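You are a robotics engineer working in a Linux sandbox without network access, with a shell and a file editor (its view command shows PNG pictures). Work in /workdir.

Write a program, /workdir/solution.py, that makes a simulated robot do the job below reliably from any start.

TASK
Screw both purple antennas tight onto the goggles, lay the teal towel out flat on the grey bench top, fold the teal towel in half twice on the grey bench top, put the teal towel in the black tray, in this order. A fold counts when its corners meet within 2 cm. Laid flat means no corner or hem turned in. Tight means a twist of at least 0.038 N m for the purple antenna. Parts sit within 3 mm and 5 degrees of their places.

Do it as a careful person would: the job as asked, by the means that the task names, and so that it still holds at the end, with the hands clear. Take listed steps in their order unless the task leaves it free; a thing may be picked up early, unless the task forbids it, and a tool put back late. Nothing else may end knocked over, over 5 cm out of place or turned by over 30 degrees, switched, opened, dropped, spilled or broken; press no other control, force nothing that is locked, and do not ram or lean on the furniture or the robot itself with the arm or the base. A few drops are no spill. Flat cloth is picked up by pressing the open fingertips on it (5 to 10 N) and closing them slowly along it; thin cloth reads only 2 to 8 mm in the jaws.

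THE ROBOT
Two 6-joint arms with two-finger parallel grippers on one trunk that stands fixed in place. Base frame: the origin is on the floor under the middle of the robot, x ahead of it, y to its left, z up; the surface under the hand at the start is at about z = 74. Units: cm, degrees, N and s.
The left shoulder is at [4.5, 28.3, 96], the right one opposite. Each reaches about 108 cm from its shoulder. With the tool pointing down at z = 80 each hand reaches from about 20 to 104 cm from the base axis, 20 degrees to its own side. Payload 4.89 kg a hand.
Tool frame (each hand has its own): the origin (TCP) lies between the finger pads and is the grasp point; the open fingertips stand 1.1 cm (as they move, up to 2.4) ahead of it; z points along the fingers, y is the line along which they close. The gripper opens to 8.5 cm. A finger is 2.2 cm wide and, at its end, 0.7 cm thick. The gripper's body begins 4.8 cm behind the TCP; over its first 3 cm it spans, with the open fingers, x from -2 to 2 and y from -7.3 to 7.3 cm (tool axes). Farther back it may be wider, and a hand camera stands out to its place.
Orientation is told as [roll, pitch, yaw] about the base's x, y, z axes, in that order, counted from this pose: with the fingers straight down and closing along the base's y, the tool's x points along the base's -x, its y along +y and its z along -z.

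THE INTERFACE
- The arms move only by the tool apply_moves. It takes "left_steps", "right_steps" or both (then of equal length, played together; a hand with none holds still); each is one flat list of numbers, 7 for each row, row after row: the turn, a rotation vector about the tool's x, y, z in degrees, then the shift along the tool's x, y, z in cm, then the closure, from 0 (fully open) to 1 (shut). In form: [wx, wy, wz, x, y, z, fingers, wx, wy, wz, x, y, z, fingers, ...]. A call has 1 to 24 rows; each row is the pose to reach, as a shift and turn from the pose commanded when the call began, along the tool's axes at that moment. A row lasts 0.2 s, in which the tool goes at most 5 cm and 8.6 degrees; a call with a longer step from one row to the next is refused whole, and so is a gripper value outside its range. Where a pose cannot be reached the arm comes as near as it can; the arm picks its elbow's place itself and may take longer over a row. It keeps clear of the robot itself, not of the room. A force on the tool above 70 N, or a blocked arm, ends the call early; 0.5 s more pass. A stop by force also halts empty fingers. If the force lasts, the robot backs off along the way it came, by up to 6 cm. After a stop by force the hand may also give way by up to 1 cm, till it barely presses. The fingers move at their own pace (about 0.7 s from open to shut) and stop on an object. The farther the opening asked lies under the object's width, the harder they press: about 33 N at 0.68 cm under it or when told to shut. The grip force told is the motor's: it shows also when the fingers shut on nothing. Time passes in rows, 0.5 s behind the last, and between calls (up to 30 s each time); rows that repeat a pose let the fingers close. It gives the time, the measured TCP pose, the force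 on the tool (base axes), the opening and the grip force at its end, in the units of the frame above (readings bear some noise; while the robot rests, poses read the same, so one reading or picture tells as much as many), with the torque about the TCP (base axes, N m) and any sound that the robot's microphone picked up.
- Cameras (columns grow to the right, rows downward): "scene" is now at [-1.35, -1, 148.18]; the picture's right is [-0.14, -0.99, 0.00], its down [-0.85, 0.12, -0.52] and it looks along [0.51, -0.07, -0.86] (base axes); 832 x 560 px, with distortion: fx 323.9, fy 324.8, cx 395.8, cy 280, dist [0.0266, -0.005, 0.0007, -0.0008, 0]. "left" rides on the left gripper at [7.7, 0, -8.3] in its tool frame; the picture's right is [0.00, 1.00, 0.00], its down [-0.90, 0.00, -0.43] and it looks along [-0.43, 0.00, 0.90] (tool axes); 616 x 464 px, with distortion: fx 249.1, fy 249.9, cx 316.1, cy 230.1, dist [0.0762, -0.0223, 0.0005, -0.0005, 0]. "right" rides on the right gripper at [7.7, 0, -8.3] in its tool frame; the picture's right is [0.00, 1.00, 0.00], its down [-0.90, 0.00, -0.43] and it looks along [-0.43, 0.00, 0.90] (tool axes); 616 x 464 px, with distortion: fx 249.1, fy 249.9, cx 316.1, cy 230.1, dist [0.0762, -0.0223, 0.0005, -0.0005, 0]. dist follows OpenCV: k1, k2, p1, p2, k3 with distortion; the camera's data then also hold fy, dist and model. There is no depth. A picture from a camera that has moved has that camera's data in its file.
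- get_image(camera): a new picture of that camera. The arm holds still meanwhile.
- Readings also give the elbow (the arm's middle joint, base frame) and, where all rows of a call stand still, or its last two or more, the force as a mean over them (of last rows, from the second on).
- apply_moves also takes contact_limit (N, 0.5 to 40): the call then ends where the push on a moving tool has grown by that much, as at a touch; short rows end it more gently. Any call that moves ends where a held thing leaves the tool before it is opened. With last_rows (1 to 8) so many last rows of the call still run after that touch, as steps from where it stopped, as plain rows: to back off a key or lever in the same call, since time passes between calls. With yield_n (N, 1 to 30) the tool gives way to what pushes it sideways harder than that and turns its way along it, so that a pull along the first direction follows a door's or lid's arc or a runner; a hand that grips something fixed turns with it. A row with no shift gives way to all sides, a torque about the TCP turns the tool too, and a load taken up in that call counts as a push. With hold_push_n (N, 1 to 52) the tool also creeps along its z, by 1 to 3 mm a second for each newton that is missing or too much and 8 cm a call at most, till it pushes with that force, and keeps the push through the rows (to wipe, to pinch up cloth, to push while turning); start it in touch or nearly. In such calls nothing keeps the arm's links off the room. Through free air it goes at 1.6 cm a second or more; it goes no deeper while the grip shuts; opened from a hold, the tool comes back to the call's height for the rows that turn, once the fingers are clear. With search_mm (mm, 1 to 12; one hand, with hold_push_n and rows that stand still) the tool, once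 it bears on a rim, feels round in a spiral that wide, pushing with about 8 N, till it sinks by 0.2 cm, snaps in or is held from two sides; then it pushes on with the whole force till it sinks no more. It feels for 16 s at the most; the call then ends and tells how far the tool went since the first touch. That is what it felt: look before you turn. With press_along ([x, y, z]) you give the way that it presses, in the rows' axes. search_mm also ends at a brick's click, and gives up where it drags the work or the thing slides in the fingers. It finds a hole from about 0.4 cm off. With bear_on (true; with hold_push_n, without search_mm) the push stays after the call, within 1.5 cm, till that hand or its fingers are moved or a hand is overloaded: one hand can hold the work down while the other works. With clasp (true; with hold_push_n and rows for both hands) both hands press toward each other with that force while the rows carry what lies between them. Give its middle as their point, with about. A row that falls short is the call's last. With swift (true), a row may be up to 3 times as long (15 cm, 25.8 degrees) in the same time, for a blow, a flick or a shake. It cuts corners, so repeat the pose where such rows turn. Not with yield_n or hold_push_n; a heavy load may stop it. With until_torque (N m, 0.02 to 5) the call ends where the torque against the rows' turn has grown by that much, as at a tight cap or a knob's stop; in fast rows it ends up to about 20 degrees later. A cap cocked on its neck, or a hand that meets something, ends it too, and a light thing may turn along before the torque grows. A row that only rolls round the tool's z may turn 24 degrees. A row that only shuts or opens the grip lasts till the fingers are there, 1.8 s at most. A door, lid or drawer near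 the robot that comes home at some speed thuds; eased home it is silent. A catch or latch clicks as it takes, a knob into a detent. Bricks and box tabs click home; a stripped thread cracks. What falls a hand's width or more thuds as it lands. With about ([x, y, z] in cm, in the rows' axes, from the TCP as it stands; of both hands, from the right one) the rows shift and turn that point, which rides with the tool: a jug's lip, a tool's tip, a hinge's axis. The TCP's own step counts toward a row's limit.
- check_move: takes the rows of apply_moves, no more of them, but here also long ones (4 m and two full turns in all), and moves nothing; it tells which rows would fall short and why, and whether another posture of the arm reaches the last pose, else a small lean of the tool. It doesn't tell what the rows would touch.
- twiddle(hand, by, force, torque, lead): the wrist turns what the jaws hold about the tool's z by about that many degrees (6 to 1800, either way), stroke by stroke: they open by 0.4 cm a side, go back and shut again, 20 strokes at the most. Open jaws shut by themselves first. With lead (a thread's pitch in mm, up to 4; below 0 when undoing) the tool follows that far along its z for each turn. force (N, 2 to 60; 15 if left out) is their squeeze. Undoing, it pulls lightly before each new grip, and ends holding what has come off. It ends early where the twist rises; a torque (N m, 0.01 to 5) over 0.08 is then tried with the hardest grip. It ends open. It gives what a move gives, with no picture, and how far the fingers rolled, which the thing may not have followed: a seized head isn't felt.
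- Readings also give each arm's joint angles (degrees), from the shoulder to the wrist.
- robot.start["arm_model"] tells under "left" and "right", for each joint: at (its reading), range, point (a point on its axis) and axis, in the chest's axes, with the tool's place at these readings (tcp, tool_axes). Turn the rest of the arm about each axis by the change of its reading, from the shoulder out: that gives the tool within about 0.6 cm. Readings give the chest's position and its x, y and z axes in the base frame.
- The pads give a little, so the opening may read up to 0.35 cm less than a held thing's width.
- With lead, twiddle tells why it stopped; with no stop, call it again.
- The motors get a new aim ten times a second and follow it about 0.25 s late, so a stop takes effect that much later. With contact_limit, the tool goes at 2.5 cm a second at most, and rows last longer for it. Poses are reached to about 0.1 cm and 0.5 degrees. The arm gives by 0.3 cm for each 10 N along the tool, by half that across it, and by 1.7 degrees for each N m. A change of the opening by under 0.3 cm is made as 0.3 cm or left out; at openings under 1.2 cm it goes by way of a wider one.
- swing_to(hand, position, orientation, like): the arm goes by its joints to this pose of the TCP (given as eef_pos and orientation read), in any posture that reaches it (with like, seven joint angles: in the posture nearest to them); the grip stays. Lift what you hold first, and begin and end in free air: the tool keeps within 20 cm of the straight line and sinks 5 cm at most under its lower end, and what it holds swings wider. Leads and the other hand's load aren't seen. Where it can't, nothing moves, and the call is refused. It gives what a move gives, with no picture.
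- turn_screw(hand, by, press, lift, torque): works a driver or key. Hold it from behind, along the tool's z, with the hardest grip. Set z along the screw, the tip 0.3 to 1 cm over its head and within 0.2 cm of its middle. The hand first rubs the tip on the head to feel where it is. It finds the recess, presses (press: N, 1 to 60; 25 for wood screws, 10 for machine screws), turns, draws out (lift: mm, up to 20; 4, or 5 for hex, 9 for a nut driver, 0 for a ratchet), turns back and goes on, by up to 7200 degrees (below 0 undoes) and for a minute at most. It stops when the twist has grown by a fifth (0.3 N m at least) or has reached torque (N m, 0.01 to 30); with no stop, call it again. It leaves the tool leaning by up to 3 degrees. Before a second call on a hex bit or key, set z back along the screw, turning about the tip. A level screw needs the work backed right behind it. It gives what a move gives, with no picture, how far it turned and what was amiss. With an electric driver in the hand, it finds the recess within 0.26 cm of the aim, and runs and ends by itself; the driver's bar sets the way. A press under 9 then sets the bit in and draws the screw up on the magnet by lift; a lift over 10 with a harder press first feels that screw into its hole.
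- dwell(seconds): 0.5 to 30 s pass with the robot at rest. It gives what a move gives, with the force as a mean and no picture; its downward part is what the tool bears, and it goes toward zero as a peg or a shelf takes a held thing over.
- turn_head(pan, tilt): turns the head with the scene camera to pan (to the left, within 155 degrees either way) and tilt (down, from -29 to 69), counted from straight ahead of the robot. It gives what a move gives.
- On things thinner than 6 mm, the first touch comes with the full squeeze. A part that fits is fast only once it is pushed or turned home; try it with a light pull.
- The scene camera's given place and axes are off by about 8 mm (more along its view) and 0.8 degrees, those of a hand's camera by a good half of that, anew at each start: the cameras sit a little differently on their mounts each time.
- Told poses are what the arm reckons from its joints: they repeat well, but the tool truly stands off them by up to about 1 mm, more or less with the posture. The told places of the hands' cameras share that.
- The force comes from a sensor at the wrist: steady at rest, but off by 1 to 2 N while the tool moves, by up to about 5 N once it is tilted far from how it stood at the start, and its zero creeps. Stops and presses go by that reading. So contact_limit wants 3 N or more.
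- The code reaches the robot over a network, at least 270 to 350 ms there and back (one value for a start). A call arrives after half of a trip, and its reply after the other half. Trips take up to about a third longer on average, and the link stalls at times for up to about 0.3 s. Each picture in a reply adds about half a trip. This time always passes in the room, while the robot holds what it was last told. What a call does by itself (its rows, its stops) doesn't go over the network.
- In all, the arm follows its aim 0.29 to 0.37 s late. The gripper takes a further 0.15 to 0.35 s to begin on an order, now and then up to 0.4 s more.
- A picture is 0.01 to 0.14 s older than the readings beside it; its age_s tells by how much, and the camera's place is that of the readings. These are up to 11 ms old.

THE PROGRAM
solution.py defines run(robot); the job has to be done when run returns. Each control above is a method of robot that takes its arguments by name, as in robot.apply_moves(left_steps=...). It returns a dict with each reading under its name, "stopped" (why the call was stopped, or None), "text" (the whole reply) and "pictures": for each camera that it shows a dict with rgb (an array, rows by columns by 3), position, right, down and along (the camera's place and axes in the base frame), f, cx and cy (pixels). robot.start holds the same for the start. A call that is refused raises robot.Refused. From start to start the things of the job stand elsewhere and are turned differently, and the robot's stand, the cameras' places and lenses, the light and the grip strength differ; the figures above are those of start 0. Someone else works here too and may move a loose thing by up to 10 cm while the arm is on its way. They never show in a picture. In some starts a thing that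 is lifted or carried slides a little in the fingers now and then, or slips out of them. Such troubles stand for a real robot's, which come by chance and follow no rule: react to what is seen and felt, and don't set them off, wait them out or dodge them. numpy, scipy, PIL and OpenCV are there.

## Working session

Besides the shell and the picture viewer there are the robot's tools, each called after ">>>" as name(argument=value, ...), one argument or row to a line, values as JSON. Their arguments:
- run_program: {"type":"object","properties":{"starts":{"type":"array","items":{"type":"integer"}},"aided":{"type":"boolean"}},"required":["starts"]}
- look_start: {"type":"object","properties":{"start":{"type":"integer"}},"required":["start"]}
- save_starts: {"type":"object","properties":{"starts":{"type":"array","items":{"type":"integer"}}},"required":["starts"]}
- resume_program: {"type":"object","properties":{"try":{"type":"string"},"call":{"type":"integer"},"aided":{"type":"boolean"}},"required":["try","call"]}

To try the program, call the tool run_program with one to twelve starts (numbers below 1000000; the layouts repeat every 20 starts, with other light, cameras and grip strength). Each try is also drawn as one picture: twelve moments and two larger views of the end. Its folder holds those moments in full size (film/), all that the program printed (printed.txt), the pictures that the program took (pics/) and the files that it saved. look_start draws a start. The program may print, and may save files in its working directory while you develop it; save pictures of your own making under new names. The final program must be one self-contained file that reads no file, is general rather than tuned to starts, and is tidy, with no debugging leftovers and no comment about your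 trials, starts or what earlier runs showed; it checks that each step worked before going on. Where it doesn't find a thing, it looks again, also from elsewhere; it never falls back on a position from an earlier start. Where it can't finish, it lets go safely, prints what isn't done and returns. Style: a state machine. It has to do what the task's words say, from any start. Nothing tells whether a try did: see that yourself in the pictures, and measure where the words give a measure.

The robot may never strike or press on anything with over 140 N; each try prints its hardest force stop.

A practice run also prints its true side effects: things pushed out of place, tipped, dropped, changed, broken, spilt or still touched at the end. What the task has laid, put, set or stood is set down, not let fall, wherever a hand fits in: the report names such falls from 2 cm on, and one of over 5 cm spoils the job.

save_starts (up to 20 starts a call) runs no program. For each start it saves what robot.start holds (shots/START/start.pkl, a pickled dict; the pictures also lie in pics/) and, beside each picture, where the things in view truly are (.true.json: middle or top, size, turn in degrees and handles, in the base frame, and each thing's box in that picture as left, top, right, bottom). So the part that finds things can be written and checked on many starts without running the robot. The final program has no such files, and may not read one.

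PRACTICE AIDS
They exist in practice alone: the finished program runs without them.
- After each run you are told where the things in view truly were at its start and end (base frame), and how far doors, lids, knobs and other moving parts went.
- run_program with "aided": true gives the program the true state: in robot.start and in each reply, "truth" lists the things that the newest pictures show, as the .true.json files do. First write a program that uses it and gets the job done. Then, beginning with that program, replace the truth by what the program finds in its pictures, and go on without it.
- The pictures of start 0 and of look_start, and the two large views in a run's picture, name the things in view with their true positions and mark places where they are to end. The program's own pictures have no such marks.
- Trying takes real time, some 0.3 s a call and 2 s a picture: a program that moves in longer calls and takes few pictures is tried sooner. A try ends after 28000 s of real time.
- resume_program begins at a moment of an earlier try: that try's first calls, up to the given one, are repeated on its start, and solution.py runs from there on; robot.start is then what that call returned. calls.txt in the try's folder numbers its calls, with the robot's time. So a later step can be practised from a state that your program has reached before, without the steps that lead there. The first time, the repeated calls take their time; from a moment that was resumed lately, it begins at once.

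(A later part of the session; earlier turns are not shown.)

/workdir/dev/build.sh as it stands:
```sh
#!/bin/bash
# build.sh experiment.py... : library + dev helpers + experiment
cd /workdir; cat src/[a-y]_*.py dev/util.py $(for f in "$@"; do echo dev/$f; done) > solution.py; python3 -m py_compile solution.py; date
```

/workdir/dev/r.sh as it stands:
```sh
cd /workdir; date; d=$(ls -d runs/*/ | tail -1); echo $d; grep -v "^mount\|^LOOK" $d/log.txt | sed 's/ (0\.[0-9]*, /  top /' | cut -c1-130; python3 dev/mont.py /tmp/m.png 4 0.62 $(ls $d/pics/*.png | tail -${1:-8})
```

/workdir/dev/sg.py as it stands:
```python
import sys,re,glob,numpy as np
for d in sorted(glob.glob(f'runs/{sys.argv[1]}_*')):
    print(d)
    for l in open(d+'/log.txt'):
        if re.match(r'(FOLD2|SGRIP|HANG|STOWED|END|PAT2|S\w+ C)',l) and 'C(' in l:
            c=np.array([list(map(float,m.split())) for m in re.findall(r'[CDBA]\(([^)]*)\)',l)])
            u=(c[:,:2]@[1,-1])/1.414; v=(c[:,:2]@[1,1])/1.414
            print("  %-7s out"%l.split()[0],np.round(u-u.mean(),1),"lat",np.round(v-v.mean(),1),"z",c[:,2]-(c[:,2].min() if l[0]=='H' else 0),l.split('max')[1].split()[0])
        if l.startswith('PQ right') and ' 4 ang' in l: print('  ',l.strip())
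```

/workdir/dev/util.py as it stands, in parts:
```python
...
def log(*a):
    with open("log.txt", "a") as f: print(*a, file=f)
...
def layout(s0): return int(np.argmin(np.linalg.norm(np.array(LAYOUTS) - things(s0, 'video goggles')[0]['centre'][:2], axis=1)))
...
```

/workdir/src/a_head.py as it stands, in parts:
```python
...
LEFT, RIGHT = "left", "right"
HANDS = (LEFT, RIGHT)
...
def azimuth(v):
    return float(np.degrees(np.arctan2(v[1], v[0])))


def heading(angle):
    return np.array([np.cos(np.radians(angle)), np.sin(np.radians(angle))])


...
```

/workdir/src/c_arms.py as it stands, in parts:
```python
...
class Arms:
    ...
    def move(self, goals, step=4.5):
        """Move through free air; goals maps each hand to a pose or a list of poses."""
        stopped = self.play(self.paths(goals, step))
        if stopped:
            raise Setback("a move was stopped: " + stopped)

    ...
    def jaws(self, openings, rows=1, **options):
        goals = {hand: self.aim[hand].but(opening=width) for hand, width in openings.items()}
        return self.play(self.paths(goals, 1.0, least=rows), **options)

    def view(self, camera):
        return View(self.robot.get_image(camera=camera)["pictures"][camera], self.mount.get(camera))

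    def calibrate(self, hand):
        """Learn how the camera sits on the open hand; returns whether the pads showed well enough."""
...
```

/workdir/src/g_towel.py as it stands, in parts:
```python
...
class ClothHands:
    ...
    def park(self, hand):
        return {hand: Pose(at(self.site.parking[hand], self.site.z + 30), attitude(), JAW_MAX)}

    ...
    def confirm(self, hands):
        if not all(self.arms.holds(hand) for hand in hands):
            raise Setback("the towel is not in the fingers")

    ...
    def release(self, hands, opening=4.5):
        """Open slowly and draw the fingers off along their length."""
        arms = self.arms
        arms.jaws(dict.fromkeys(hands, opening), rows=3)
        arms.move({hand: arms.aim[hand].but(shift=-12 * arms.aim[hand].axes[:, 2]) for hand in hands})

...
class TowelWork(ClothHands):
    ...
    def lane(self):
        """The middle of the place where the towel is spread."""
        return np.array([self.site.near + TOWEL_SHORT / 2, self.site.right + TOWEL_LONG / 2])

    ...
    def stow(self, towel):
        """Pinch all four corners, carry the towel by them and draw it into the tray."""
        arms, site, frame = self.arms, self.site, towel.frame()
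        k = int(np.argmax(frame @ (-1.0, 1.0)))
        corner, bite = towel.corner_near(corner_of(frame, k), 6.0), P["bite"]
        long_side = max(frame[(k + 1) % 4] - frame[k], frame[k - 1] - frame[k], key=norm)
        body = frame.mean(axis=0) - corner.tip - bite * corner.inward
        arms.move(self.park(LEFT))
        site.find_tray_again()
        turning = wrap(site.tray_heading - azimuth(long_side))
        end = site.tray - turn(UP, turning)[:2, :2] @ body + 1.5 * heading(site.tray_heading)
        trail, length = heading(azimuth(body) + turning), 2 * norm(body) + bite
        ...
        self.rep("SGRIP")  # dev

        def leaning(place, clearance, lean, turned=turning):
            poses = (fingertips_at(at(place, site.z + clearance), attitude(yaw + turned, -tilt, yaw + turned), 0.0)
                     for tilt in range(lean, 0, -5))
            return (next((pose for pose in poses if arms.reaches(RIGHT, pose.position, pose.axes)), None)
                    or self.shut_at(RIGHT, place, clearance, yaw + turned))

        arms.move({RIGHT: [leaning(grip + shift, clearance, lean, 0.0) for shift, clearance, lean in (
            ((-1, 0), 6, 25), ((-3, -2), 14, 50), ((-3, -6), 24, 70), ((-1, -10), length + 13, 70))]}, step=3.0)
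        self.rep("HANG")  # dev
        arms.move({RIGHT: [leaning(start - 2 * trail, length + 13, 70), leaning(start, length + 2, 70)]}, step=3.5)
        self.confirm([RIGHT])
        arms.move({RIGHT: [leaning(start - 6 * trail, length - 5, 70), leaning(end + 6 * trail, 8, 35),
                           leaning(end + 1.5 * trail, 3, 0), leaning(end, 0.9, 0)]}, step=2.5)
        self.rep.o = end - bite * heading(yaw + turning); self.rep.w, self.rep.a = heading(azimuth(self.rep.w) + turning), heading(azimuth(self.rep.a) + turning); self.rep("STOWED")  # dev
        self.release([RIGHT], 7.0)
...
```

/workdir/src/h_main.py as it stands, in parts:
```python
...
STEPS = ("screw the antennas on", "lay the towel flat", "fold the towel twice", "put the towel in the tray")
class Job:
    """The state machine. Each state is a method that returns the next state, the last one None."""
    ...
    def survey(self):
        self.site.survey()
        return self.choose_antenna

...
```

```bash
cd /workdir; python3 - <<'E'
p='src/g_towel.py'; s=open(p).read()
s=s.replace('k = int(np.argmax(frame @ (-1.0, 1.0)))','k = int(np.argmax(frame @ (-1.0, 1.0) * P["corner"]))')
old=s[s.index('        arms.move({RIGHT: [leaning(grip + shift'):]
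new='''        arms.move({RIGHT: [leaning(grip + run * corner.inward, clearance, lean, 0.0) for run, clearance, lean in (
            (0, 6, 25), (2, 14, 50), (5, 24, 70), (8, length + 13, 70))]}, step=3.0)
        self.rep("HANG")  # dev
        start = start + P["drag"] * trail
        arms.move({RIGHT: [leaning(start - 2 * trail, length + 13, 70), leaning(start, length + 2, 70)]}, step=3.5)
        self.confirm([RIGHT])
        arms.view("scene"); self.rep("OVER")  # dev
        arms.move({RIGHT: [leaning(start - 6 * trail, length - 5, 70), leaning(end + (6 + P["drag"] / 2) * trail, 8, 35),
                           leaning(end + 1.5 * trail, 3, 0), leaning(end, 0.9, 0)]}, step=2.5)
        self.rep.o = end - bite * heading(yaw + turning); self.rep.w, self.rep.a = heading(azimuth(self.rep.w) + turning), heading(azimuth(self.rep.a) + turning); self.rep("STOWED")  # dev
        if P["slow"]: arms.jaws({RIGHT: 2.0}); arms.jaws({RIGHT: 7.5}, rows=18)
        self.release([RIGHT], 7.5)
        self.rep("END")  # dev
'''
s=s.replace(old,new)
open(p,'w').write(s)
E
cat > dev/e48.py <<'E'
def run(robot):
    global P
    order = [0, 1, 3, 7, 10, 13, 17, 2, 4, 5, 8, 11, 9, 19, 12, 6, 14, 15, 18, 16]; V = order.index(layout(robot.start))
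    P = dict(s=0.6, low=(2.4, 2.8)[V % 2], short=-0.5, across=-0.4, open=4.6, bite=(3.8, 3.8, 3.0, 3.0, 3.8, 3.8, 3.8)[V % 7], slack=(4.0, 3.0, 4.0), pat=0,
             corner=-1 if V < 5 else 1, drag=(0, 3)[V % 2] * (V < 5), slow=V >= 4)
    log(P)
    job = Job(robot); job.MOST_SETBACKS = 3
    A, site, W = job.arms, job.site, job.cloth
    def prepare():
        for h in HANDS: A.calibrate(h)
        A.move(job.cloth.park(LEFT)); site.survey(); job.antennas = 1; job.undone = list(STEPS[1:])
        job.place = site.teal.mean(axis=0) if len(site.teal) else job.cloth.lane(); log("SITE", site.near, site.right, site.front, job.place)
        return job.inspect
    sp = job.spread
    def spread(): return sp() if A.reading["t"] < 200 else None
    if V < 7:
        job.prepare, job.spread = prepare, spread
        rt = job.retrieve
        def retrieve(): return rt() if A.reading["t"] < 200 else None
        job.retrieve = retrieve
    else:
        def inspect(): return None
        job.inspect = inspect
        ex = job.examine
        def examine(): return ex() if A.reading["t"] < 300 else None
        job.examine = examine
    try: job.run()
    except Exception as e:
        import traceback; log(traceback.format_exc()); print("EXC", e)
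E
dev/build.sh e48.py
```

```text
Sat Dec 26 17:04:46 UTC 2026
```

>>> run_program(
  starts=[0,1,3,7,10,13,17,2,4,5,8,11],
  aided=true,
)

```text
start 0: the program ran to its end; ended at 288 s after 143 calls; force stops 0; side effects: none; picture: runs/066_start0/film.png
truly, at the start (base frame, cm): video goggles middle [31.5, -10.3, 76.6], turned 123.0 degrees; purple antenna middle [56.8, -22.8, 74.8], turned 45.0 degrees; purple antenna middle [51.7, -28.4, 74.8], turned 152.0 degrees; teal towel middle [47.5, 4.2, 76.1], its own corners [[45.8, 6.1, 74.3], [38.9, -5.5, 74.7], [64.9, 5.4, 74.3], [40.1, 15.3, 75.2]], 32% lying open; grey bench top top [54.9, 26.0, 74.0], turned -90.0 degrees; black tray top [38.9, -41.8, 74.4], turned -90.0 degrees; antenna holder middle [48.9, -19.0, 74.9], turned -90.0 degrees; black tray middle [38.9, -41.8, 75.7], turned -90.0 degrees
truly, at the end (base frame, cm): video goggles middle [31.5, -10.3, 76.6], turned 123.0 degrees; purple antenna middle [56.8, -22.8, 74.8], turned 45.0 degrees; purple antenna middle [51.7, -28.5, 74.8], turned 152.0 degrees; teal towel middle [40.6, -41.6, 75.9], its own corners [[49.7, -32.7, 74.7], [48.9, -33.1, 75.4], [52.2, -36.6, 74.7], [52.8, -38.4, 76.0]], 26% lying open; grey bench top top [54.9, 26.0, 74.0], turned -90.0 degrees; black tray top [38.9, -41.8, 74.4], turned -90.0 degrees; antenna holder middle [48.9, -19.0, 74.9], turned -90.0 degrees; black tray middle [38.9, -41.8, 75.7], turned -90.0 degrees
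the job is done

start 1: the program ran to its end; ended at 311 s after 142 calls; force stops 0; side effects: none; picture: runs/066_start1/film.png
truly, at the start (base frame, cm): video goggles middle [41.7, -35.2, 76.6], turned 88.0 degrees; purple antenna middle [50.4, -43.4, 74.8], turned 168.0 degrees; purple antenna middle [33.3, -27.5, 74.8], turned -95.0 degrees; teal towel middle [51.1, -10.5, 76.5], its own corners [[49.5, -8.0, 74.3], [43.7, -19.6, 74.9], [57.8, -6.9, 74.3], [43.0, 0.7, 74.3]], 24% lying open; grey bench top top [59.9, 11.0, 74.0], turned -90.0 degrees; black tray top [43.9, -56.8, 74.4], turned -90.0 degrees; antenna holder middle [53.9, -34.0, 74.9], turned -90.0 degrees; black tray middle [43.9, -56.8, 75.7], turned -90.0 degrees
truly, at the end (base frame, cm): video goggles middle [41.7, -35.2, 76.6], turned 88.0 degrees; purple antenna middle [50.4, -43.4, 74.8], turned 168.0 degrees; purple antenna middle [33.3, -27.5, 74.8], turned -95.0 degrees; teal towel middle [44.9, -57.3, 76.1], its own corners [[50.3, -53.0, 74.7], [56.9, -53.7, 74.7], [56.9, -51.3, 74.7], [53.3, -48.1, 75.3]], 27% lying open; grey bench top top [59.9, 11.0, 74.0], turned -90.0 degrees; black tray top [43.9, -56.8, 74.4], turned -90.0 degrees; antenna holder middle [53.9, -34.0, 74.9], turned -90.0 degrees; black tray middle [43.9, -56.8, 75.7], turned -90.0 degrees; folded orange t-shirt middle [44.3, 73.2, 77.1], turned -89.0 degrees; folded orange t-shirt middle [45.2, 73.7, 75.0], turned -91.0 degrees
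the job is done

start 3: the program ran to its end; ended at 297 s after 140 calls; force stops 0; side effects: none; picture: runs/066_start3/film.png
truly, at the start (base frame, cm): video goggles middle [45.1, -24.2, 76.6], turned 64.0 degrees; purple antenna middle [64.5, -30.9, 74.8], turned -63.0 degrees; purple antenna middle [68.3, -25.8, 74.8], turned 150.0 degrees; teal towel middle [61.2, -1.1, 76.6], its own corners [[60.4, 1.2, 74.3], [52.7, -9.6, 74.7], [68.4, -9.6, 74.8], [55.0, 10.9, 76.0]], 23% lying open; grey bench top top [64.9, 16.0, 74.0], turned -90.0 degrees; black tray top [48.9, -51.8, 74.4], turned -90.0 degrees; antenna holder middle [58.9, -29.0, 74.9], turned -90.0 degrees; black tray middle [48.9, -51.8, 75.7], turned -90.0 degrees
truly, at the end (base frame, cm): video goggles middle [45.1, -24.2, 76.6], turned 64.0 degrees; purple antenna middle [64.5, -30.9, 74.8], turned -63.0 degrees; purple antenna middle [68.3, -25.8, 74.8], turned 150.0 degrees; teal towel middle [49.6, -51.9, 76.1], its own corners [[59.3, -46.3, 74.7], [60.4, -47.6, 74.7], [62.5, -47.1, 75.2], [58.1, -42.9, 74.7]], 27% lying open; grey bench top top [64.9, 16.0, 74.0], turned -90.0 degrees; black tray top [48.9, -51.8, 74.4], turned -90.0 degrees; black tray middle [48.9, -51.8, 75.7], turned -90.0 degrees; antenna holder middle [58.9, -29.0, 74.9], turned -90.0 degrees; folded orange t-shirt middle [49.3, 78.2, 77.1], turned -89.0 degrees; folded orange t-shirt middle [50.2, 78.7, 75.0], turned -91.0 degrees
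the job is done

start 7: the program ran to its end; ended at 266 s after 127 calls; force stops 1, the hardest at 70 N; side effects: none; picture: runs/066_start7/film.png
truly, at the start (base frame, cm): video goggles middle [40.3, -16.4, 76.6], turned -66.0 degrees; purple antenna middle [61.2, -15.4, 74.8], turned -148.0 degrees; purple antenna middle [63.6, -30.1, 74.8], turned 36.0 degrees; teal towel middle [56.4, -2.0, 76.4], its own corners [[54.9, 0.9, 74.3], [48.9, -10.9, 75.0], [63.9, -0.2, 74.3], [48.6, 9.6, 74.3]], 24% lying open; grey bench top top [64.9, 21.0, 74.0], turned -90.0 degrees; black tray top [48.9, -46.8, 74.4], turned -90.0 degrees; antenna holder middle [58.9, -24.0, 74.9], turned -90.0 degrees; black tray middle [48.9, -46.8, 75.7], turned -90.0 degrees
truly, at the end (base frame, cm): video goggles middle [40.3, -16.4, 76.6], turned -66.0 degrees; purple antenna middle [61.2, -15.4, 74.8], turned -148.0 degrees; purple antenna middle [63.6, -30.1, 74.8], turned 36.0 degrees; teal towel middle [50.2, -47.4, 76.0], its own corners [[59.4, -39.3, 75.2], [60.4, -39.8, 74.7], [60.6, -47.8, 74.9], [59.9, -46.3, 74.7]], 25% lying open; grey bench top top [64.9, 21.0, 74.0], turned -90.0 degrees; black tray top [48.9, -46.8, 74.4], turned -90.0 degrees; black tray middle [48.9, -46.8, 75.7], turned -90.0 degrees; antenna holder middle [58.9, -24.0, 74.9], turned -90.0 degrees; folded orange t-shirt middle [49.4, 83.2, 77.1], turned -89.0 degrees
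the job is done

start 10: the program ran to its end; ended at 221 s after 106 calls; force stops 0; side effects: none; picture: runs/066_start10/film.png
truly, at the start (base frame, cm): video goggles middle [47.6, -18.3, 76.6], turned -73.0 degrees; purple antenna middle [70.5, -28.8, 74.8], turned 92.0 degrees; purple antenna middle [62.9, -32.0, 74.8], turned -2.0 degrees; teal towel middle [59.3, 8.0, 76.6], its own corners [[56.9, 11.1, 74.3], [52.6, -2.2, 74.7], [64.9, 13.5, 74.4], [52.4, 19.3, 74.3]], 25% lying open; grey bench top top [69.9, 21.0, 74.0], turned -90.0 degrees; black tray top [53.9, -46.8, 74.4], turned -90.0 degrees; antenna holder middle [63.9, -24.0, 74.9], turned -90.0 degrees; black tray middle [53.9, -46.8, 75.7], turned -90.0 degrees
truly, at the end (base frame, cm): video goggles middle [47.6, -18.3, 76.6], turned -73.0 degrees; purple antenna middle [70.5, -28.8, 74.8], turned 92.0 degrees; purple antenna middle [62.9, -32.0, 74.8], turned -2.0 degrees; teal towel middle [50.1, 20.6, 75.2], its own corners [[43.7, 30.8, 75.7], [44.2, 33.8, 74.4], [43.3, 29.5, 74.9], [42.9, 29.6, 74.3]], 27% lying open; grey bench top top [69.9, 21.0, 74.0], turned -90.0 degrees; black tray top [53.9, -46.8, 74.4], turned -90.0 degrees; black tray middle [53.9, -46.8, 75.7], turned -90.0 degrees; antenna holder middle [63.9, -24.0, 74.9], turned -90.0 degrees; folded orange t-shirt middle [54.4, 83.2, 77.1], turned -89.0 degrees
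not done: lay the towel flat, fold the towel twice, put the towel in the tray

start 13: the program ran to its end; ended at 277 s after 130 calls; force stops 0; side effects: none; picture: runs/066_start13/film.png
truly, at the start (base frame, cm): video goggles middle [43.9, -18.8, 76.6], turned 122.0 degrees; purple antenna middle [66.5, -29.8, 74.8], turned 18.0 degrees; purple antenna middle [67.0, -21.3, 74.8], turned 93.0 degrees; teal towel middle [55.8, 8.0, 76.5], its own corners [[54.5, 11.2, 74.3], [48.4, -1.1, 74.6], [63.2, -0.5, 75.5], [49.0, 21.0, 74.3]], 25% lying open; grey bench top top [64.9, 21.0, 74.0], turned -90.0 degrees; black tray top [48.9, -46.8, 74.4], turned -90.0 degrees; antenna holder middle [58.9, -24.0, 74.9], turned -90.0 degrees; black tray middle [48.9, -46.8, 75.7], turned -90.0 degrees
truly, at the end (base frame, cm): video goggles middle [43.9, -18.8, 76.6], turned 122.0 degrees; purple antenna middle [66.5, -29.8, 74.8], turned 18.0 degrees; purple antenna middle [67.0, -21.3, 74.8], turned 93.0 degrees; teal towel middle [50.5, -47.3, 75.9], its own corners [[40.3, -51.0, 77.6], [38.2, -51.5, 76.6], [39.1, -52.3, 75.7], [39.2, -51.9, 74.7]], 24% lying open; grey bench top top [64.9, 21.0, 74.0], turned -90.0 degrees; black tray top [48.9, -46.8, 74.4], turned -90.0 degrees; black tray middle [48.9, -46.8, 75.7], turned -90.0 degrees; antenna holder middle [58.9, -24.0, 74.9], turned -90.0 degrees; folded orange t-shirt middle [49.4, 83.2, 77.1], turned -89.0 degrees
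the job is done

start 17: the program ran to its end; ended at 265 s after 131 calls; force stops 2, the hardest at 70 N; side effects: none; picture: runs/066_start17/film.png
truly, at the start (base frame, cm): video goggles middle [35.4, -25.6, 76.6], turned 1.0 degrees; purple antenna middle [46.6, -14.6, 74.8], turned 60.0 degrees; purple antenna middle [57.6, -21.0, 74.8], turned 7.0 degrees; teal towel middle [53.0, -1.1, 76.6], its own corners [[52.4, 1.2, 74.3], [44.0, -9.0, 74.7], [60.8, -0.2, 75.3], [49.3, 14.2, 74.3]], 25% lying open; grey bench top top [59.9, 21.0, 74.0], turned -90.0 degrees; black tray top [43.9, -46.8, 74.4], turned -90.0 degrees; antenna holder middle [53.9, -24.0, 74.9], turned -90.0 degrees; black tray middle [43.9, -46.8, 75.7], turned -90.0 degrees
truly, at the end (base frame, cm): video goggles middle [35.4, -25.6, 76.6], turned 1.0 degrees; purple antenna middle [46.6, -14.6, 74.8], turned 60.0 degrees; purple antenna middle [57.6, -21.0, 74.8], turned 7.0 degrees; teal towel middle [45.3, -46.5, 76.1], its own corners [[34.4, -51.7, 77.3], [34.3, -52.7, 76.3], [35.3, -53.0, 76.1], [35.4, -51.9, 74.8]], 24% lying open; grey bench top top [59.9, 21.0, 74.0], turned -90.0 degrees; black tray top [43.9, -46.8, 74.4], turned -90.0 degrees; black tray middle [43.9, -46.8, 75.7], turned -90.0 degrees; antenna holder middle [53.9, -24.0, 74.9], turned -90.0 degrees; folded orange t-shirt middle [44.3, 83.2, 77.1], turned -89.0 degrees; folded orange t-shirt middle [45.2, 83.7, 75.0], turned -91.0 degrees
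the job is done

start 2: the program ran to its end; ended at 408 s after 190 calls; force stops 0; side effects: none; picture: runs/066_start2/film.png
truly, at the start (base frame, cm): video goggles middle [49.7, -9.7, 76.6], turned -178.0 degrees; purple antenna middle [64.6, -17.9, 74.8], turned 125.0 degrees; purple antenna middle [64.9, -11.2, 75.5], turned -130.0 degrees; teal towel middle [53.7, 11.9, 76.6], its own corners [[51.4, 15.5, 74.3], [46.9, 2.2, 74.9], [61.7, 16.2, 74.9], [45.5, 23.1, 74.3]], 24% lying open; grey bench top top [69.9, 31.0, 74.0], turned -90.0 degrees; black tray top [53.9, -36.8, 74.4], turned -90.0 degrees; black tray middle [53.9, -36.8, 75.7], turned -90.0 degrees; antenna holder middle [62.3, -10.2, 74.9], turned -90.0 degrees
truly, at the end (base frame, cm): video goggles middle [49.5, -9.7, 76.6], turned 180.0 degrees; purple antenna middle [55.0, -6.3, 80.7], turned 58.0 degrees; purple antenna middle [44.0, -6.3, 80.7], turned 89.0 degrees; teal towel middle [53.7, 11.9, 76.6], its own corners [[51.4, 15.5, 74.3], [46.9, 2.2, 74.9], [61.7, 16.2, 74.9], [45.5, 23.1, 74.3]], 24% lying open; grey bench top top [69.9, 31.0, 74.0], turned -90.0 degrees; black tray top [53.9, -36.8, 74.4], turned -90.0 degrees; black tray middle [53.9, -36.8, 75.7], turned -90.0 degrees; antenna holder middle [62.1, -10.4, 74.9], turned -90.0 degrees
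not done: lay the towel flat, fold the towel twice, put the towel in the tray

start 4: the program ran to its end; ended at 387 s after 176 calls; force stops 0; side effects: none; picture: runs/066_start4/film.png
truly, at the start (base frame, cm): video goggles middle [49.9, -23.1, 76.6], turned -72.0 degrees; purple antenna middle [71.1, -24.3, 74.8], turned -41.0 degrees; purple antenna middle [69.8, -29.9, 74.8], turned -108.0 degrees; teal towel middle [56.0, -4.2, 76.3], its own corners [[54.9, -2.5, 74.3], [50.1, -14.2, 74.3], [65.8, 0.5, 74.3], [46.8, 5.4, 74.3]], 26% lying open; grey bench top top [69.9, 16.0, 74.0], turned -90.0 degrees; black tray top [53.9, -51.8, 74.4], turned -90.0 degrees; black tray middle [53.9, -51.8, 75.7], turned -90.0 degrees; antenna holder middle [63.9, -29.0, 74.9], turned -90.0 degrees
truly, at the end (base frame, cm): video goggles middle [50.3, -24.0, 76.6], turned -90.0 degrees; purple antenna middle [46.9, -18.6, 80.7], turned 73.0 degrees; purple antenna middle [47.0, -29.6, 80.7], turned 63.0 degrees; teal towel middle [56.0, -4.2, 76.3], its own corners [[54.9, -2.5, 74.3], [50.1, -14.2, 74.6], [65.8, 0.5, 74.3], [46.8, 5.4, 74.3]], 26% lying open; grey bench top top [69.9, 16.0, 74.0], turned -90.0 degrees; black tray top [53.9, -51.8, 74.4], turned -90.0 degrees; black tray middle [53.9, -51.8, 75.7], turned -90.0 degrees; antenna holder middle [63.9, -29.0, 74.9], turned -90.0 degrees; folded orange t-shirt middle [54.4, 78.2, 77.1], turned -89.0 degrees; folded orange t-shirt middle [55.2, 78.7, 75.0], turned -91.0 degrees
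not done: lay the towel flat, fold the towel twice, put the towel in the tray

start 5: the program ran to its end; ended at 416 s after 192 calls; force stops 0; side effects: none; picture: runs/066_start5/film.png
truly, at the start (base frame, cm): video goggles middle [35.6, -13.6, 76.6], turned 94.0 degrees; purple antenna middle [55.2, -10.1, 74.8], turned 104.0 degrees; purple antenna middle [58.2, -19.3, 74.8], turned -164.0 degrees; teal towel middle [47.8, 11.7, 76.6], its own corners [[46.9, 13.9, 74.3], [39.9, 3.5, 74.6], [53.8, 2.7, 75.3], [40.9, 23.2, 74.3]], 24% lying open; grey bench top top [54.9, 26.0, 74.0], turned -90.0 degrees; black tray top [38.9, -41.8, 74.4], turned -90.0 degrees; antenna holder middle [48.9, -19.0, 74.9], turned -90.0 degrees; black tray middle [38.9, -41.8, 75.7], turned -90.0 degrees
truly, at the end (base frame, cm): video goggles middle [35.8, -13.1, 76.6], turned 81.0 degrees; purple antenna middle [40.0, -8.2, 80.7], turned 86.0 degrees; purple antenna middle [38.2, -19.0, 80.7], turned 77.0 degrees; teal towel middle [47.8, 11.7, 76.6], its own corners [[46.9, 13.9, 74.3], [39.9, 3.5, 74.6], [53.8, 2.7, 75.3], [40.9, 23.2, 74.3]], 24% lying open; grey bench top top [54.9, 26.0, 74.0], turned -90.0 degrees; black tray top [38.9, -41.8, 74.4], turned -90.0 degrees; antenna holder middle [48.9, -19.0, 74.9], turned -90.0 degrees; black tray middle [38.9, -41.8, 75.7], turned -90.0 degrees
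setback: the antenna is not in the fingers
not done: lay the towel flat, fold the towel twice, put the towel in the tray

start 8: the program ran to its end; ended at 378 s after 175 calls; force stops 0; side effects: none; picture: runs/066_start8/film.png
truly, at the start (base frame, cm): video goggles middle [43.9, -14.4, 76.6], turned 91.0 degrees; purple antenna middle [68.0, -19.1, 74.8], turned -11.0 degrees; purple antenna middle [59.5, -23.6, 75.4], turned 4.0 degrees; teal towel middle [51.7, 3.7, 76.6], its own corners [[50.4, 6.2, 74.3], [44.9, -5.7, 74.4], [57.4, -6.0, 78.8], [44.0, 16.4, 74.3]], 24% lying open; grey bench top top [64.9, 26.0, 74.0], turned -90.0 degrees; black tray top [48.9, -41.8, 74.4], turned -90.0 degrees; black tray middle [48.9, -41.8, 75.7], turned -90.0 degrees; antenna holder middle [60.7, -17.4, 74.9], turned -88.0 degrees
truly, at the end (base frame, cm): video goggles middle [44.4, -14.1, 76.6], turned 87.0 degrees; purple antenna middle [47.4, -19.8, 80.7], turned 82.0 degrees; purple antenna middle [48.0, -8.8, 80.7], turned 92.0 degrees; teal towel middle [51.7, 3.7, 76.6], its own corners [[50.4, 6.2, 74.3], [45.0, -5.5, 74.3], [57.4, -6.0, 78.8], [44.0, 16.4, 74.3]], 24% lying open; grey bench top top [64.9, 26.0, 74.0], turned -90.0 degrees; black tray top [48.9, -41.8, 74.4], turned -90.0 degrees; black tray middle [48.9, -41.8, 75.7], turned -90.0 degrees; antenna holder middle [60.7, -17.4, 74.9], turned -88.0 degrees
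not done: lay the towel flat, fold the towel twice, put the towel in the tray

start 11: the program ran to its end; ended at 401 s after 184 calls; force stops 0; side effects: none; picture: runs/066_start11/film.png
truly, at the start (base frame, cm): video goggles middle [46.4, -28.5, 76.6], turned -39.0 degrees; purple antenna middle [67.4, -41.8, 74.8], turned 39.0 degrees; purple antenna middle [60.3, -33.3, 74.8], turned 178.0 degrees; teal towel middle [56.3, -2.4, 76.4], its own corners [[55.4, 1.5, 74.3], [49.9, -11.6, 74.5], [63.7, -10.6, 77.6], [49.2, 11.2, 74.3]], 25% lying open; grey bench top top [69.9, 11.0, 74.0], turned -90.0 degrees; black tray top [53.9, -56.8, 74.4], turned -90.0 degrees; antenna holder middle [63.9, -34.0, 74.9], turned -90.0 degrees; black tray middle [53.9, -56.8, 75.7], turned -90.0 degrees
truly, at the end (base frame, cm): video goggles middle [46.4, -28.4, 76.6], turned -40.0 degrees; purple antenna middle [40.0, -27.5, 80.7], turned 80.0 degrees; purple antenna middle [48.5, -34.5, 80.7], turned 71.0 degrees; teal towel middle [56.3, -2.4, 76.4], its own corners [[55.4, 1.5, 74.3], [49.9, -11.6, 74.5], [63.7, -10.6, 77.6], [49.2, 11.2, 74.3]], 25% lying open; grey bench top top [69.9, 11.0, 74.0], turned -90.0 degrees; black tray top [53.9, -56.8, 74.4], turned -90.0 degrees; black tray middle [53.9, -56.8, 75.7], turned -90.0 degrees; antenna holder middle [63.9, -34.0, 74.9], turned -90.0 degrees; folded orange t-shirt middle [54.4, 73.2, 77.1], turned -89.0 degrees; folded orange t-shirt middle [55.2, 73.7, 75.0], turned -91.0 degrees
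setback: the antenna is not in the fingers
not done: lay the towel flat, fold the towel twice, put the towel in the tray
```

```bash
cd /workdir; for s in 4 5; do echo == $s; grep -v "^mount\|^EXAM\|  closed\|^STOP stopped in row .* the force on the tool changed" runs/066_start$s/log.txt | sed 's/| left_eef.*//; s/\[\([0-9.-]*\), \([0-9.-]*\), \([0-9.-]*\)\]/[\1 \2 \3]/g' | cut -c1-250; done
```

```text
== 4
{'s': 0.6, 'low': 2.4, 'short': -0.5, 'across': -0.4, 'open': 4.6, 'bite': 3.8, 'slack': (4.0, 3.0, 4.0), 'pat': 0, 'corner': 1, 'drag': 0, 'slow': True}
STATE prepare t 1
STATE choose_antenna t 23
STATE examine t 23
STATE fetch t 30
FETCH [0. 0.] skew 0 open 3.1 slope 1
  set down -0.02 t 54.3 [78.97 -30.22 76.57] [-0.1 -0.2 89.6] F [-0.1 -0.4 1.0] w 1.68 gf 42.0 stopped in row 7 (right hand): the force on the tool changed by as much as was asked; the commanded pose now lies on the row's line, as far along as t
STATE examine t 60
STATE stand t 66
  set down 0.02 t 86.9 [78.87 -32.05 78.59] [-0.6 -41.8 91.3] F [1.1 -1.8 3.6] w 1.68 gf 25.6 stopped in row 7 (right hand): the force on the tool changed by as much as was asked; the commanded pose now lies on the row's line, as far along as t
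STATE examine t 93
STATE seat t 99
  rims [1.98 4.52] [1.94 4.46]
STUD [ 44.99 -18.83  78.58] [array([ 48.35, -29.33]), array([ 44.98, -18.97])]
SEAT sunk 0.42 slid -0.14 t 131.1 [44.97 -18.82 83.65] [0.1 0.0 177.9] F [-0.9 -1.3 6.1] w 1.68 gf 26.7  [([44.9 -18.8 80.9], 91.0, 0), ([69.8 -29.9 74.8], -108.0, 87), ([49.8 -23.0 76.6], -72.0, 0)]
STATE tighten t 131
  stroke t 139.6 [45.02 -18.83 83.59] [0.0 0.0 -109.8] F [-0.3 -0.6 3.6] w 1.68 gf 26.2  [0.12 -0.09 -0.01] [([45.0 -18.9 80.9], 163.0, 0), ([69.8 -29.9 74.8], -108.0, 87), ([49.9 -23.1 76.6], -72.0, 0)]
  stroke t 155.3 [45.01 -18.8 83.4] [0.1 -0.1 -109.7] F [0.0 -0.7 3.8] w 1.68 gf 25.1  [0.11 -0.03 0.0] [([45.0 -18.8 80.8], -126.0, 0), ([69.8 -29.9 74.8], -108.0, 87), ([49.9 -23.1 76.6], -72.0, 0)]
STOP stopped in row 3 (right hand): the torque grew by the amount asked; the commanded pose is now the measured one t: 167.2 
NOT TIGHT [0.   0.03 0.02 0.   0.01 0.01] [([45.0 -18.8 80.8], -170.0, 0), ([69.8 -29.9 74.8], -108.0, 87), ([49.9 -23.1 76.6], -72.0, 0)]
  stroke t 177.4 [44.97 -18.81 83.27] [0.1 -0.1 134.7] F [-0.5 -1.2 3.2] w 1.63 gf 41.5  [0.13 -0.03 0.0] [([45.0 -18.8 80.8], -170.0, 0), ([69.8 -29.9 74.8], -108.0, 87), ([49.9 -23.1 76.6], -72.0, 0)]
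  stroke t 190.3 [44.99 -18.8 83.11] [0.0 -0.1 -109.5] F [-1.6 -1.1 3.6] w 1.68 gf 25.3  [0.15 -0.16 0.0] [([45.0 -18.8 80.7], -98.0, 0), ([69.8 -29.9 74.8], -108.0, 87), ([49.9 -23.1 76.6], -72.0, 0)]
STOP stopped in row 16 (right hand): the torque grew by the amount asked; the commanded pose is now the measured one t: 203.1 
TIGHT [0.    0.073 0.103] [([45.1 -18.8 80.7], 82.0, 0), ([69.8 -29.9 74.8], -108.0, 87), ([49.3 -23.7 76.6], -80.0, 0)]
  stroke t 207.2 [45.03 -18.79 82.97] [0.0 -0.1 -2.0] F [-1.1 -1.4 6.2] w 1.63 gf 26.5  [0.16 0.01 0.1] [([45.1 -18.8 80.7], 82.0, 0), ([69.8 -29.9 74.8], -108.0, 87), ([49.3 -23.7 76.6], -80.0, 0)]
STATE survey t 211
STATE choose_antenna t 216
STATE examine t 216
STATE fetch t 224
FETCH [0. 0.] skew 0 open 3.1 slope 3
  set down -0.18 t 242.3 [78.79 -27.81 76.41] [0.1 0.0 -90.1] F [0.0 -0.4 1.5] w 1.68 gf 27.8 stopped in row 7 (right hand): the force on the tool changed by as much as was asked; the commanded pose now lies on the row's line, as far along as t
STATE examine t 248
STATE stand t 254
  set down 0.02 t 270.5 [78.8 -29.53 78.6] [0.4 -42.3 90.0] F [0.8 -2.2 2.9] w 1.68 gf 26.1 stopped in row 7 (right hand): the force on the tool changed by as much as was asked; the commanded pose now lies on the row's line, as far along as t
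STATE examine t 276
STATE seat t 282
  rims [1.98 4.66] [1.86 4.46]
STUD [ 46.93 -29.59  78.51] [array([ 46.79, -29.61]), array([ 45.09, -18.85])]
SEAT sunk 0.39 slid -0.14 t 309.1 [46.92 -29.57 83.68] [0.2 0.0 163.8] F [-0.3 -0.4 3.6] w 1.68 gf 26.4  [([45.0 -18.7 80.7], 82.0, 0), ([46.8 -29.6 80.9], 72.0, 0), ([49.3 -23.6 76.6], -81.0, 0)]
STATE tighten t 309
  stroke t 316.7 [46.95 -29.59 83.6] [0.1 0.0 -124.2] F [0.7 -1.7 3.5] w 1.68 gf 26.4  [0.16 -0.02 0.0] [([45.3 -18.8 80.7], 81.0, 0), ([46.9 -29.7 80.9], 144.0, 0), ([49.4 -23.8 76.6], -81.0, 0)]
  stroke t 332.8 [46.94 -29.59 83.43] [0.0 -0.1 -124.6] F [-1.6 -0.6 3.3] w 1.63 gf 27.2  [0.07 -0.12 -0.01] [([45.3 -18.7 80.7], 81.0, 0), ([47.0 -29.6 80.8], -144.0, 0), ([49.4 -23.7 76.6], -81.0, 0)]
  stroke t 349.4 [46.92 -29.57 83.28] [-0.1 -0.1 -124.3] F [-1.1 -0.3 3.6] w 1.63 gf 24.8  [0.06 -0.06 0.0] [([45.3 -18.7 80.7], 81.0, 0), ([47.0 -29.6 80.8], -72.0, 0), ([49.5 -23.7 76.6], -81.0, 0)]
STOP stopped in row 20 (right hand): the torque grew by the amount asked; the commanded pose is now the measured one t: 364.3 
TIGHT [0.    0.067 0.087] [([46.9 -18.6 80.7], 73.0, 0), ([47.0 -29.6 80.7], 63.0, 0), ([50.3 -24.0 76.6], -90.0, 0)]
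  stroke t 368.4 [46.96 -29.54 83.12] [-0.1 -0.1 -61.2] F [-0.4 -1.2 3.6] w 1.63 gf 42.0  [0.17 -0.02 0.08] [([46.9 -18.6 80.7], 73.0, 0), ([47.0 -29.6 80.7], 63.0, 0), ([50.3 -24.0 76.6], -90.0, 0)]
STATE survey t 371
STATE choose_antenna t 378
STATE inspect t 378
== 5
{'s': 0.6, 'low': 2.8, 'short': -0.5, 'across': -0.4, 'open': 4.6, 'bite': 3.0, 'slack': (4.0, 3.0, 4.0), 'pat': 0, 'corner': 1, 'drag': 0, 'slow': True}
STATE prepare t 1
STATE choose_antenna t 20
STATE examine t 20
STATE fetch t 27
FETCH [0. 0.] skew 0 open 3.1 slope -1
  set down -0.03 t 42.2 [62.08 -27.24 76.53] [-0.1 0.1 90.0] F [0.5 0.2 1.0] w 1.67 gf 19.7 stopped in row 8 (right hand): the force on the tool changed by as much as was asked; the commanded pose now lies on the row's line, as far along as t
STATE examine t 48
STATE stand t 53
  set down -0.09 t 74.6 [62.09 -28.99 78.55] [0.2 -42.0 91.6] F [-1.4 -0.3 0.0] w 1.67 gf 29.9 stopped in row 8 (right hand): the force on the tool changed by as much as was asked; the commanded pose now lies on the row's line, as far along as t
STATE examine t 80
STATE seat t 86
  rims [1.96 4.54] [2.14 4.86]
STUD [ 39.43 -18.99  78.63] [array([38.61, -7.93]), array([ 39.37, -18.8 ])]
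SEAT sunk 0.63 slid 0.08 t 112.8 [39.46 -18.97 83.62] [0.1 0.2 -179.4] F [1.8 -0.3 3.2] w 1.67 gf 19.0  [([55.2 -10.1 74.8], 104.0, 87), ([39.5 -18.9 81.0], 91.0, 0), ([35.7 -13.7 76.6], 95.0, 0)]
STATE tighten t 113
  stroke t 121.6 [39.43 -18.98 83.57] [0.1 -0.1 -107.7] F [0.7 -0.3 3.4] w 1.67 gf 18.8  [0.04 0.11 0.04] [([55.2 -10.1 74.8], 104.0, 87), ([39.5 -18.9 80.9], 163.0, 0), ([35.7 -13.6 76.6], 94.0, 0)]
  stroke t 137.8 [39.43 -18.97 83.38] [0.0 -0.1 -107.8] F [0.0 -0.6 3.2] w 1.65 gf 29.4  [0.05 0.07 0.03] [([55.2 -10.1 74.8], 104.0, 87), ([39.5 -18.9 80.8], -126.0, 0), ([35.7 -13.7 76.6], 94.0, 0)]
  stroke t 153.1 [39.44 -19.02 83.21] [-0.1 0.0 -107.6] F [-0.4 -0.1 3.2] w 1.65 gf 30.0  [-0.05 0.04 0.04] [([55.2 -10.1 74.8], 104.0, 87), ([39.5 -18.9 80.8], -54.0, 0), ([35.7 -13.7 76.6], 94.0, 0)]
STOP stopped in row 20 (right hand): the torque grew by the amount asked; the commanded pose is now the measured one t: 166.9 
TIGHT [0.   0.06 0.1 ] [([55.2 -10.1 74.8], 104.0, 87), ([39.5 -18.9 80.7], 84.0, 0), ([36.3 -13.3 76.6], 88.0, 0)]
  stroke t 170.8 [39.47 -18.98 83.06] [-0.2 -0.2 -42.5] F [0.4 -0.2 3.5] w 1.65 gf 17.6  [0.03 0.05 0.13] [([55.2 -10.1 74.8], 104.0, 87), ([39.5 -18.9 80.7], 84.0, 0), ([36.3 -13.3 76.6], 88.0, 0)]
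STATE survey t 174
STATE choose_antenna t 176
STATE examine t 176
STATE fetch t 183
FETCH [0. 0.] skew 0 open 3.1 slope 2
SETBACK the antenna is not in the fingers t 194.3 [41.99 50.04 104.04] [0.0 0.0 0.0] F [-0.6 0.3 -0.5] w 8.53 gf 0.1  t 194.3 [56.39 -9.97 76.42] [0.1 0.1 13.5] F [0.5 -0.2 0.5] w 0.00 gf 23.4  [([59.9 -5.3 74.8], 124.0, 87), ([39.5 -18.9 80.7], 85.0
STATE recover t 194
STATE survey t 200
STATE choose_antenna t 206
STATE examine t 206
STATE fetch t 214
FETCH [0. 0.] skew 0 open 3.1 slope 2
  set down 0.03 t 232.9 [62.13 -17.22 76.59] [0.0 -0.1 89.9] F [0.8 0.3 0.9] w 1.67 gf 30.1 stopped in row 7 (right hand): the force on the tool changed by as much as was asked; the commanded pose now lies on the row's line, as far along as t
STATE examine t 239
STATE stand t 244
  set down -0.08 t 265.8 [61.99 -19.06 78.51] [-0.5 -41.7 90.7] F [-1.1 -0.6 0.3] w 1.67 gf 29.7 stopped in row 8 (right hand): the force on the tool changed by as much as was asked; the commanded pose now lies on the row's line, as far along as t
STATE examine t 272
STATE seat t 277
  rims [1.98 4.56] [2.   4.82]
STUD [39.83 -8.05 78.62] [array([39.89, -7.97]), array([ 39.51, -18.87])]
SEAT sunk 0.15 slid 0.02 t 300.7 [39.92 -7.99 84.0] [0.1 -0.1 -165.7] F [-1.8 -0.4 4.4] w 1.65 gf 29.8  [([40.0 -7.9 81.4], 93.0, 0), ([39.5 -18.9 80.7], 84.0, 0), ([36.3 -13.3 76.6], 88.0, 0)]
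SEAT sunk 0.50 slid -0.06 t 318.9 [39.97 -8.23 83.57] [-0.1 0.1 -166.0] F [1.0 1.5 6.9] w 1.65 gf 30.2  [([40.0 -8.1 80.9], 93.0, 0), ([39.2 -19.1 80.7], 82.0, 0), ([36.2 -13.4 76.6], 86.0, 0)]
STATE tighten t 319
STOP stopped in row 16 (right hand): the torque grew by the amount asked; the commanded pose is now the measured one t: 326.1 
NOT TIGHT [0.   0.05 0.04 0.04 0.01 0.03] [([39.9 -8.3 80.9], -122.0, 0), ([39.1 -19.2 80.7], 82.0, 0), ([36.1 -13.5 76.6], 86.0, 0)]
  stroke t 335.8 [39.92 -8.35 83.55] [-0.2 0.0 -20.7] F [0.2 -0.6 3.6] w 1.65 gf 29.4  [0.05 0.08 0.04] [([39.9 -8.3 80.9], -122.0, 0), ([39.1 -19.2 80.7], 82.0, 0), ([36.1 -13.5 76.6], 86.0, 0)]
  stroke t 349.9 [40.0 -8.3 83.28] [0.1 -0.1 -94.7] F [1.9 -0.7 6.3] w 1.65 gf 18.0  [0.01 0.09 0.06] [([40.0 -8.3 80.8], -50.0, 0), ([39.0 -19.2 80.7], 81.0, 0), ([36.2 -13.5 76.6], 85.0, 0)]
STOP stopped in row 5 (right hand): the torque grew by the amount asked; the commanded pose is now the measured one t: 362.6 
NOT TIGHT [ 0.    -0.009  0.001  0.031  0.021  0.021] [([40.0 -8.2 80.8], -130.0, 0), ([39.0 -19.2 80.7], 81.0, 0), ([36.2 -13.4 76.6], 85.0, 0)]
  stroke t 372.3 [39.95 -8.25 83.11] [0.1 0.1 113.8] F [-0.7 -0.9 5.8] w 1.65 gf 30.2  [-0.02 0.08 0.05] [([40.0 -8.2 80.8], -130.0, 0), ([39.0 -19.2 80.7], 81.0, 0), ([36.2 -13.4 76.6], 85.0, 0)]
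  stroke t 385.1 [39.97 -8.27 82.85] [0.0 0.0 -94.8] F [0.2 -0.5 3.8] w 1.65 gf 17.9  [0.05 0.09 0.05] [([40.0 -8.2 80.8], -58.0, 0), ([39.0 -19.2 80.7], 81.0, 0), ([36.2 -13.4 76.6], 85.0, 0)]
STOP stopped in row 19 (right hand): the torque grew by the amount asked; the commanded pose is now the measured one t: 398.6 
TIGHT [0.    0.059 0.089] [([40.0 -8.2 80.7], 86.0, 0), ([38.2 -19.0 80.7], 77.0, 0), ([35.8 -13.1 76.6], 81.0, 0)]
  stroke t 402.4 [40.0 -8.25 82.73] [0.1 0.0 -22.1] F [0.4 -0.2 3.7] w 1.65 gf 20.1  [-0.01 0.07 0.12] [([40.0 -8.2 80.7], 86.0, 0), ([38.2 -19.0 80.7], 77.0, 0), ([35.8 -13.1 76.6], 81.0, 0)]
STATE survey t 405
STATE choose_antenna t 408
STATE inspect t 408
```

```bash
cd /workdir; python3 dev/sg.py 066 | grep -v START; grep -h "^FOLD2\|^LAID\|^GRIP\|^OPEN" runs/066_start10/log.txt | cut -c1-150
```

```text
runs/066_start0
  FOLD2   out [ 0.  -0.   0.5 -0.5] lat [ 0.2  0.5 -0.1 -0.6] z [0.3 0.9 1.3 2.1] 1.2
   PQ right 0 4 ang 90 w 1.20 along 19.6 lat -5.1 z -2.9 t 258.9
  SGRIP   out [ 0.1  0.1  0.4 -0.6] lat [ 0.3  0.5  0.2 -1. ] z [0.3 0.8 1.4 2.1] 1.6
  HANG    out [-3.  -1.8  1.4  3.4] lat [ 0.7  1.3 -0.6 -1.4] z [0.  1.2 1.7 3.1] 6.7
  STOWED  out [ 0.  -0.7  0.8 -0.1] lat [ 2.   3.7 -2.8 -3. ] z [0.7 2.  0.7 1.4] 6.8
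  END     out [ 0.1 -0.6  0.7 -0.2] lat [ 1.9  3.7 -2.7 -2.9] z [0.7 2.  0.7 1.4] 6.6
runs/066_start1
  FOLD2   out [-0.2 -0.2  0.6 -0.1] lat [-0.2  0.2  0.2 -0.2] z [0.3 0.8 1.6 2.2] 1.0
   PQ right 0 4 ang 90 w 1.41 along 19.6 lat -5.3 z -2.6 t 279.9
  SGRIP   out [-0.1 -0.2  0.7 -0.3] lat [-0.1  0.2  0.7 -0.8] z [0.3 0.8 1.5 2.3] 1.7
  HANG    out [-2.1 -1.2 -0.2  3.5] lat [-0.8  1.4 -0.2 -0.4] z [0.  1.5 0.7 2.3] 5.6
  STOWED  out [-4.   0.4  2.   1.6] lat [-1.7  3.4  1.6 -3.2] z [0.7 0.7 0.7 1.3] 6.8
  END     out [-4.   0.4  2.   1.6] lat [-1.7  3.4  1.6 -3.2] z [0.7 0.7 0.7 1.3] 6.8
runs/066_start10
  FOLD2   out [-0.5 -0.9  1.6 -0.2] lat [-1.4 -1.1  2.5  0.1] z [0.3 0.9 0.4 1.7] 4.4
runs/066_start11
runs/066_start13
  FOLD2   out [ 0.2  0.3  0.8 -1.3] lat [ 0.1 -0.3  0.8 -0.6] z [0.3 1.3 1.7 2.3] 2.4
   PQ right 0 4 ang 90 w 1.08 along -1.1 lat -0.3 z 0.9 t 240.4
  SGRIP   out [ 0.6  0.1  0.7 -1.3] lat [ 0.2 -0.6  0.4  0. ] z [2.4 4.6 5.  5.8] 2.1
  HANG    out [ 2.6 -0.1 -0.6 -2. ] lat [ 0.1 -0.6  0.4  0.1] z [0.  1.1 2.  0.3] 4.6
  STOWED  out [-1.1  1.1  1.2 -1.1] lat [-1.  -0.   0.8  0.3] z [0.6 2.1 2.7 4.6] 2.9
  END     out [ 0.1  0.5  0.6 -1.3] lat [-0.2 -0.4  0.8 -0.2] z [0.7 1.7 2.6 3.6] 2.2
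runs/066_start17
  FOLD2   out [-0.2 -0.3  0.5  0. ] lat [-0.3 -0.   0.5 -0.2] z [0.3 1.2 1.7 2.3] 1.1
   PQ right 0 4 ang 90 w 1.01 along -2.7 lat -0.4 z 0.4 t 230.9
  SGRIP   out [-0.1  0.2  0.4 -0.5] lat [ 0.  -0.5  0.2  0.3] z [2.7 5.2 5.4 8.3] 1.0
  HANG    out [ 2.9  0.2  0.  -3.1] lat [ 0.  -0.5  0.2  0.2] z [0.  1.4 1.6 1.8] 6.0
  STOWED  out [ 0.2  0.6  0.8 -1.5] lat [-0.  -0.3  0.3 -0. ] z [1.7 3.8 3.5 8. ] 2.4
  END     out [-0.7  0.2  0.7 -0.1] lat [-0.1 -0.8  0.1  0.8] z [0.8 2.1 2.3 3.3] 1.6
runs/066_start2
runs/066_start3
  FOLD2   out [-0.2 -0.2  0.6 -0.2] lat [-0.5 -0.3  0.9 -0.1] z [0.3 0.8 1.4 2.3] 1.6
   PQ right 0 4 ang 90 w 1.08 along 20.2 lat -5.4 z -2.7 t 266.9
  SGRIP   out [-0.1 -0.1  0.5 -0.3] lat [-0.6 -0.3  1.1 -0.2] z [0.3 0.8 1.3 2.1] 1.8
  HANG    out [-2.2 -1.   0.3  2.8] lat [-2.   0.3  1.6  0.1] z [0.  1.  0.6 1.9] 5.4
  STOWED  out [-0.8 -0.8  1.1  0.6] lat [-0.3  1.4  2.5 -3.6] z [0.7 0.7 1.2 0.7] 6.1
  END     out [-0.8 -0.8  1.1  0.6] lat [-0.3  1.4  2.5 -3.6] z [0.7 0.7 1.2 0.7] 6.1
runs/066_start4
runs/066_start5
runs/066_start7
  FOLD2   out [-0.1 -0.1  1.  -0.7] lat [ 0.1  0.1  0.2 -0.4] z [0.3 1.  1.6 2.2] 1.7
   PQ right 0 4 ang 90 w 1.12 along 20.3 lat -4.6 z -2.7 t 235.9
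  SGRIP   out [-0.  -0.1  0.8 -0.7] lat [ 0.3  0.2  0.4 -0.9] z [0.3 0.9 1.5 2.1] 2.0
  HANG    out [-2.4 -0.4  0.8  2. ] lat [ 1.   1.5 -1.3 -1.1] z [0.  1.  0.8 2.2] 4.9
  STOWED  out [-2.2 -2.8  2.8  2.3] lat [ 2.1  3.7 -2.4 -3.4] z [0.7 1.  0.7 1.2] 8.7
  END     out [-2.2 -2.8  2.7  2.3] lat [ 2.   3.6 -2.3 -3.3] z [0.7 0.9 0.7 1.2] 8.6
runs/066_start8
GRIP C(43.1 -0.6 0.3) D(42.9 -0.2 1.6) B(3.2 0.2 4.6) A(2.9 0.5 4.3) max 40.2 (0.48, 79.1) F 3.3
LAID C(0.1 -0.3 0.3) D(-0.1 0.1 1.6) B(-2.9 -0.2 4.0) A(-3.2 0.1 3.8) max 3.3 (0.24, 78.9) F 3.8
OPEN C(0.2 -0.3 0.3) D(0.1 0.2 0.9) B(0.4 0.7 5.0) A(-1.1 1.0 4.8) max 1.8 (0.25, 79.0) F 1.7
FOLD2 C(0.2 -0.3 0.3) D(0.1 0.1 0.9) B(4.4 0.9 0.4) A(1.4 0.5 1.7) max 4.4 (0.27, 77.2) F 1.6
```

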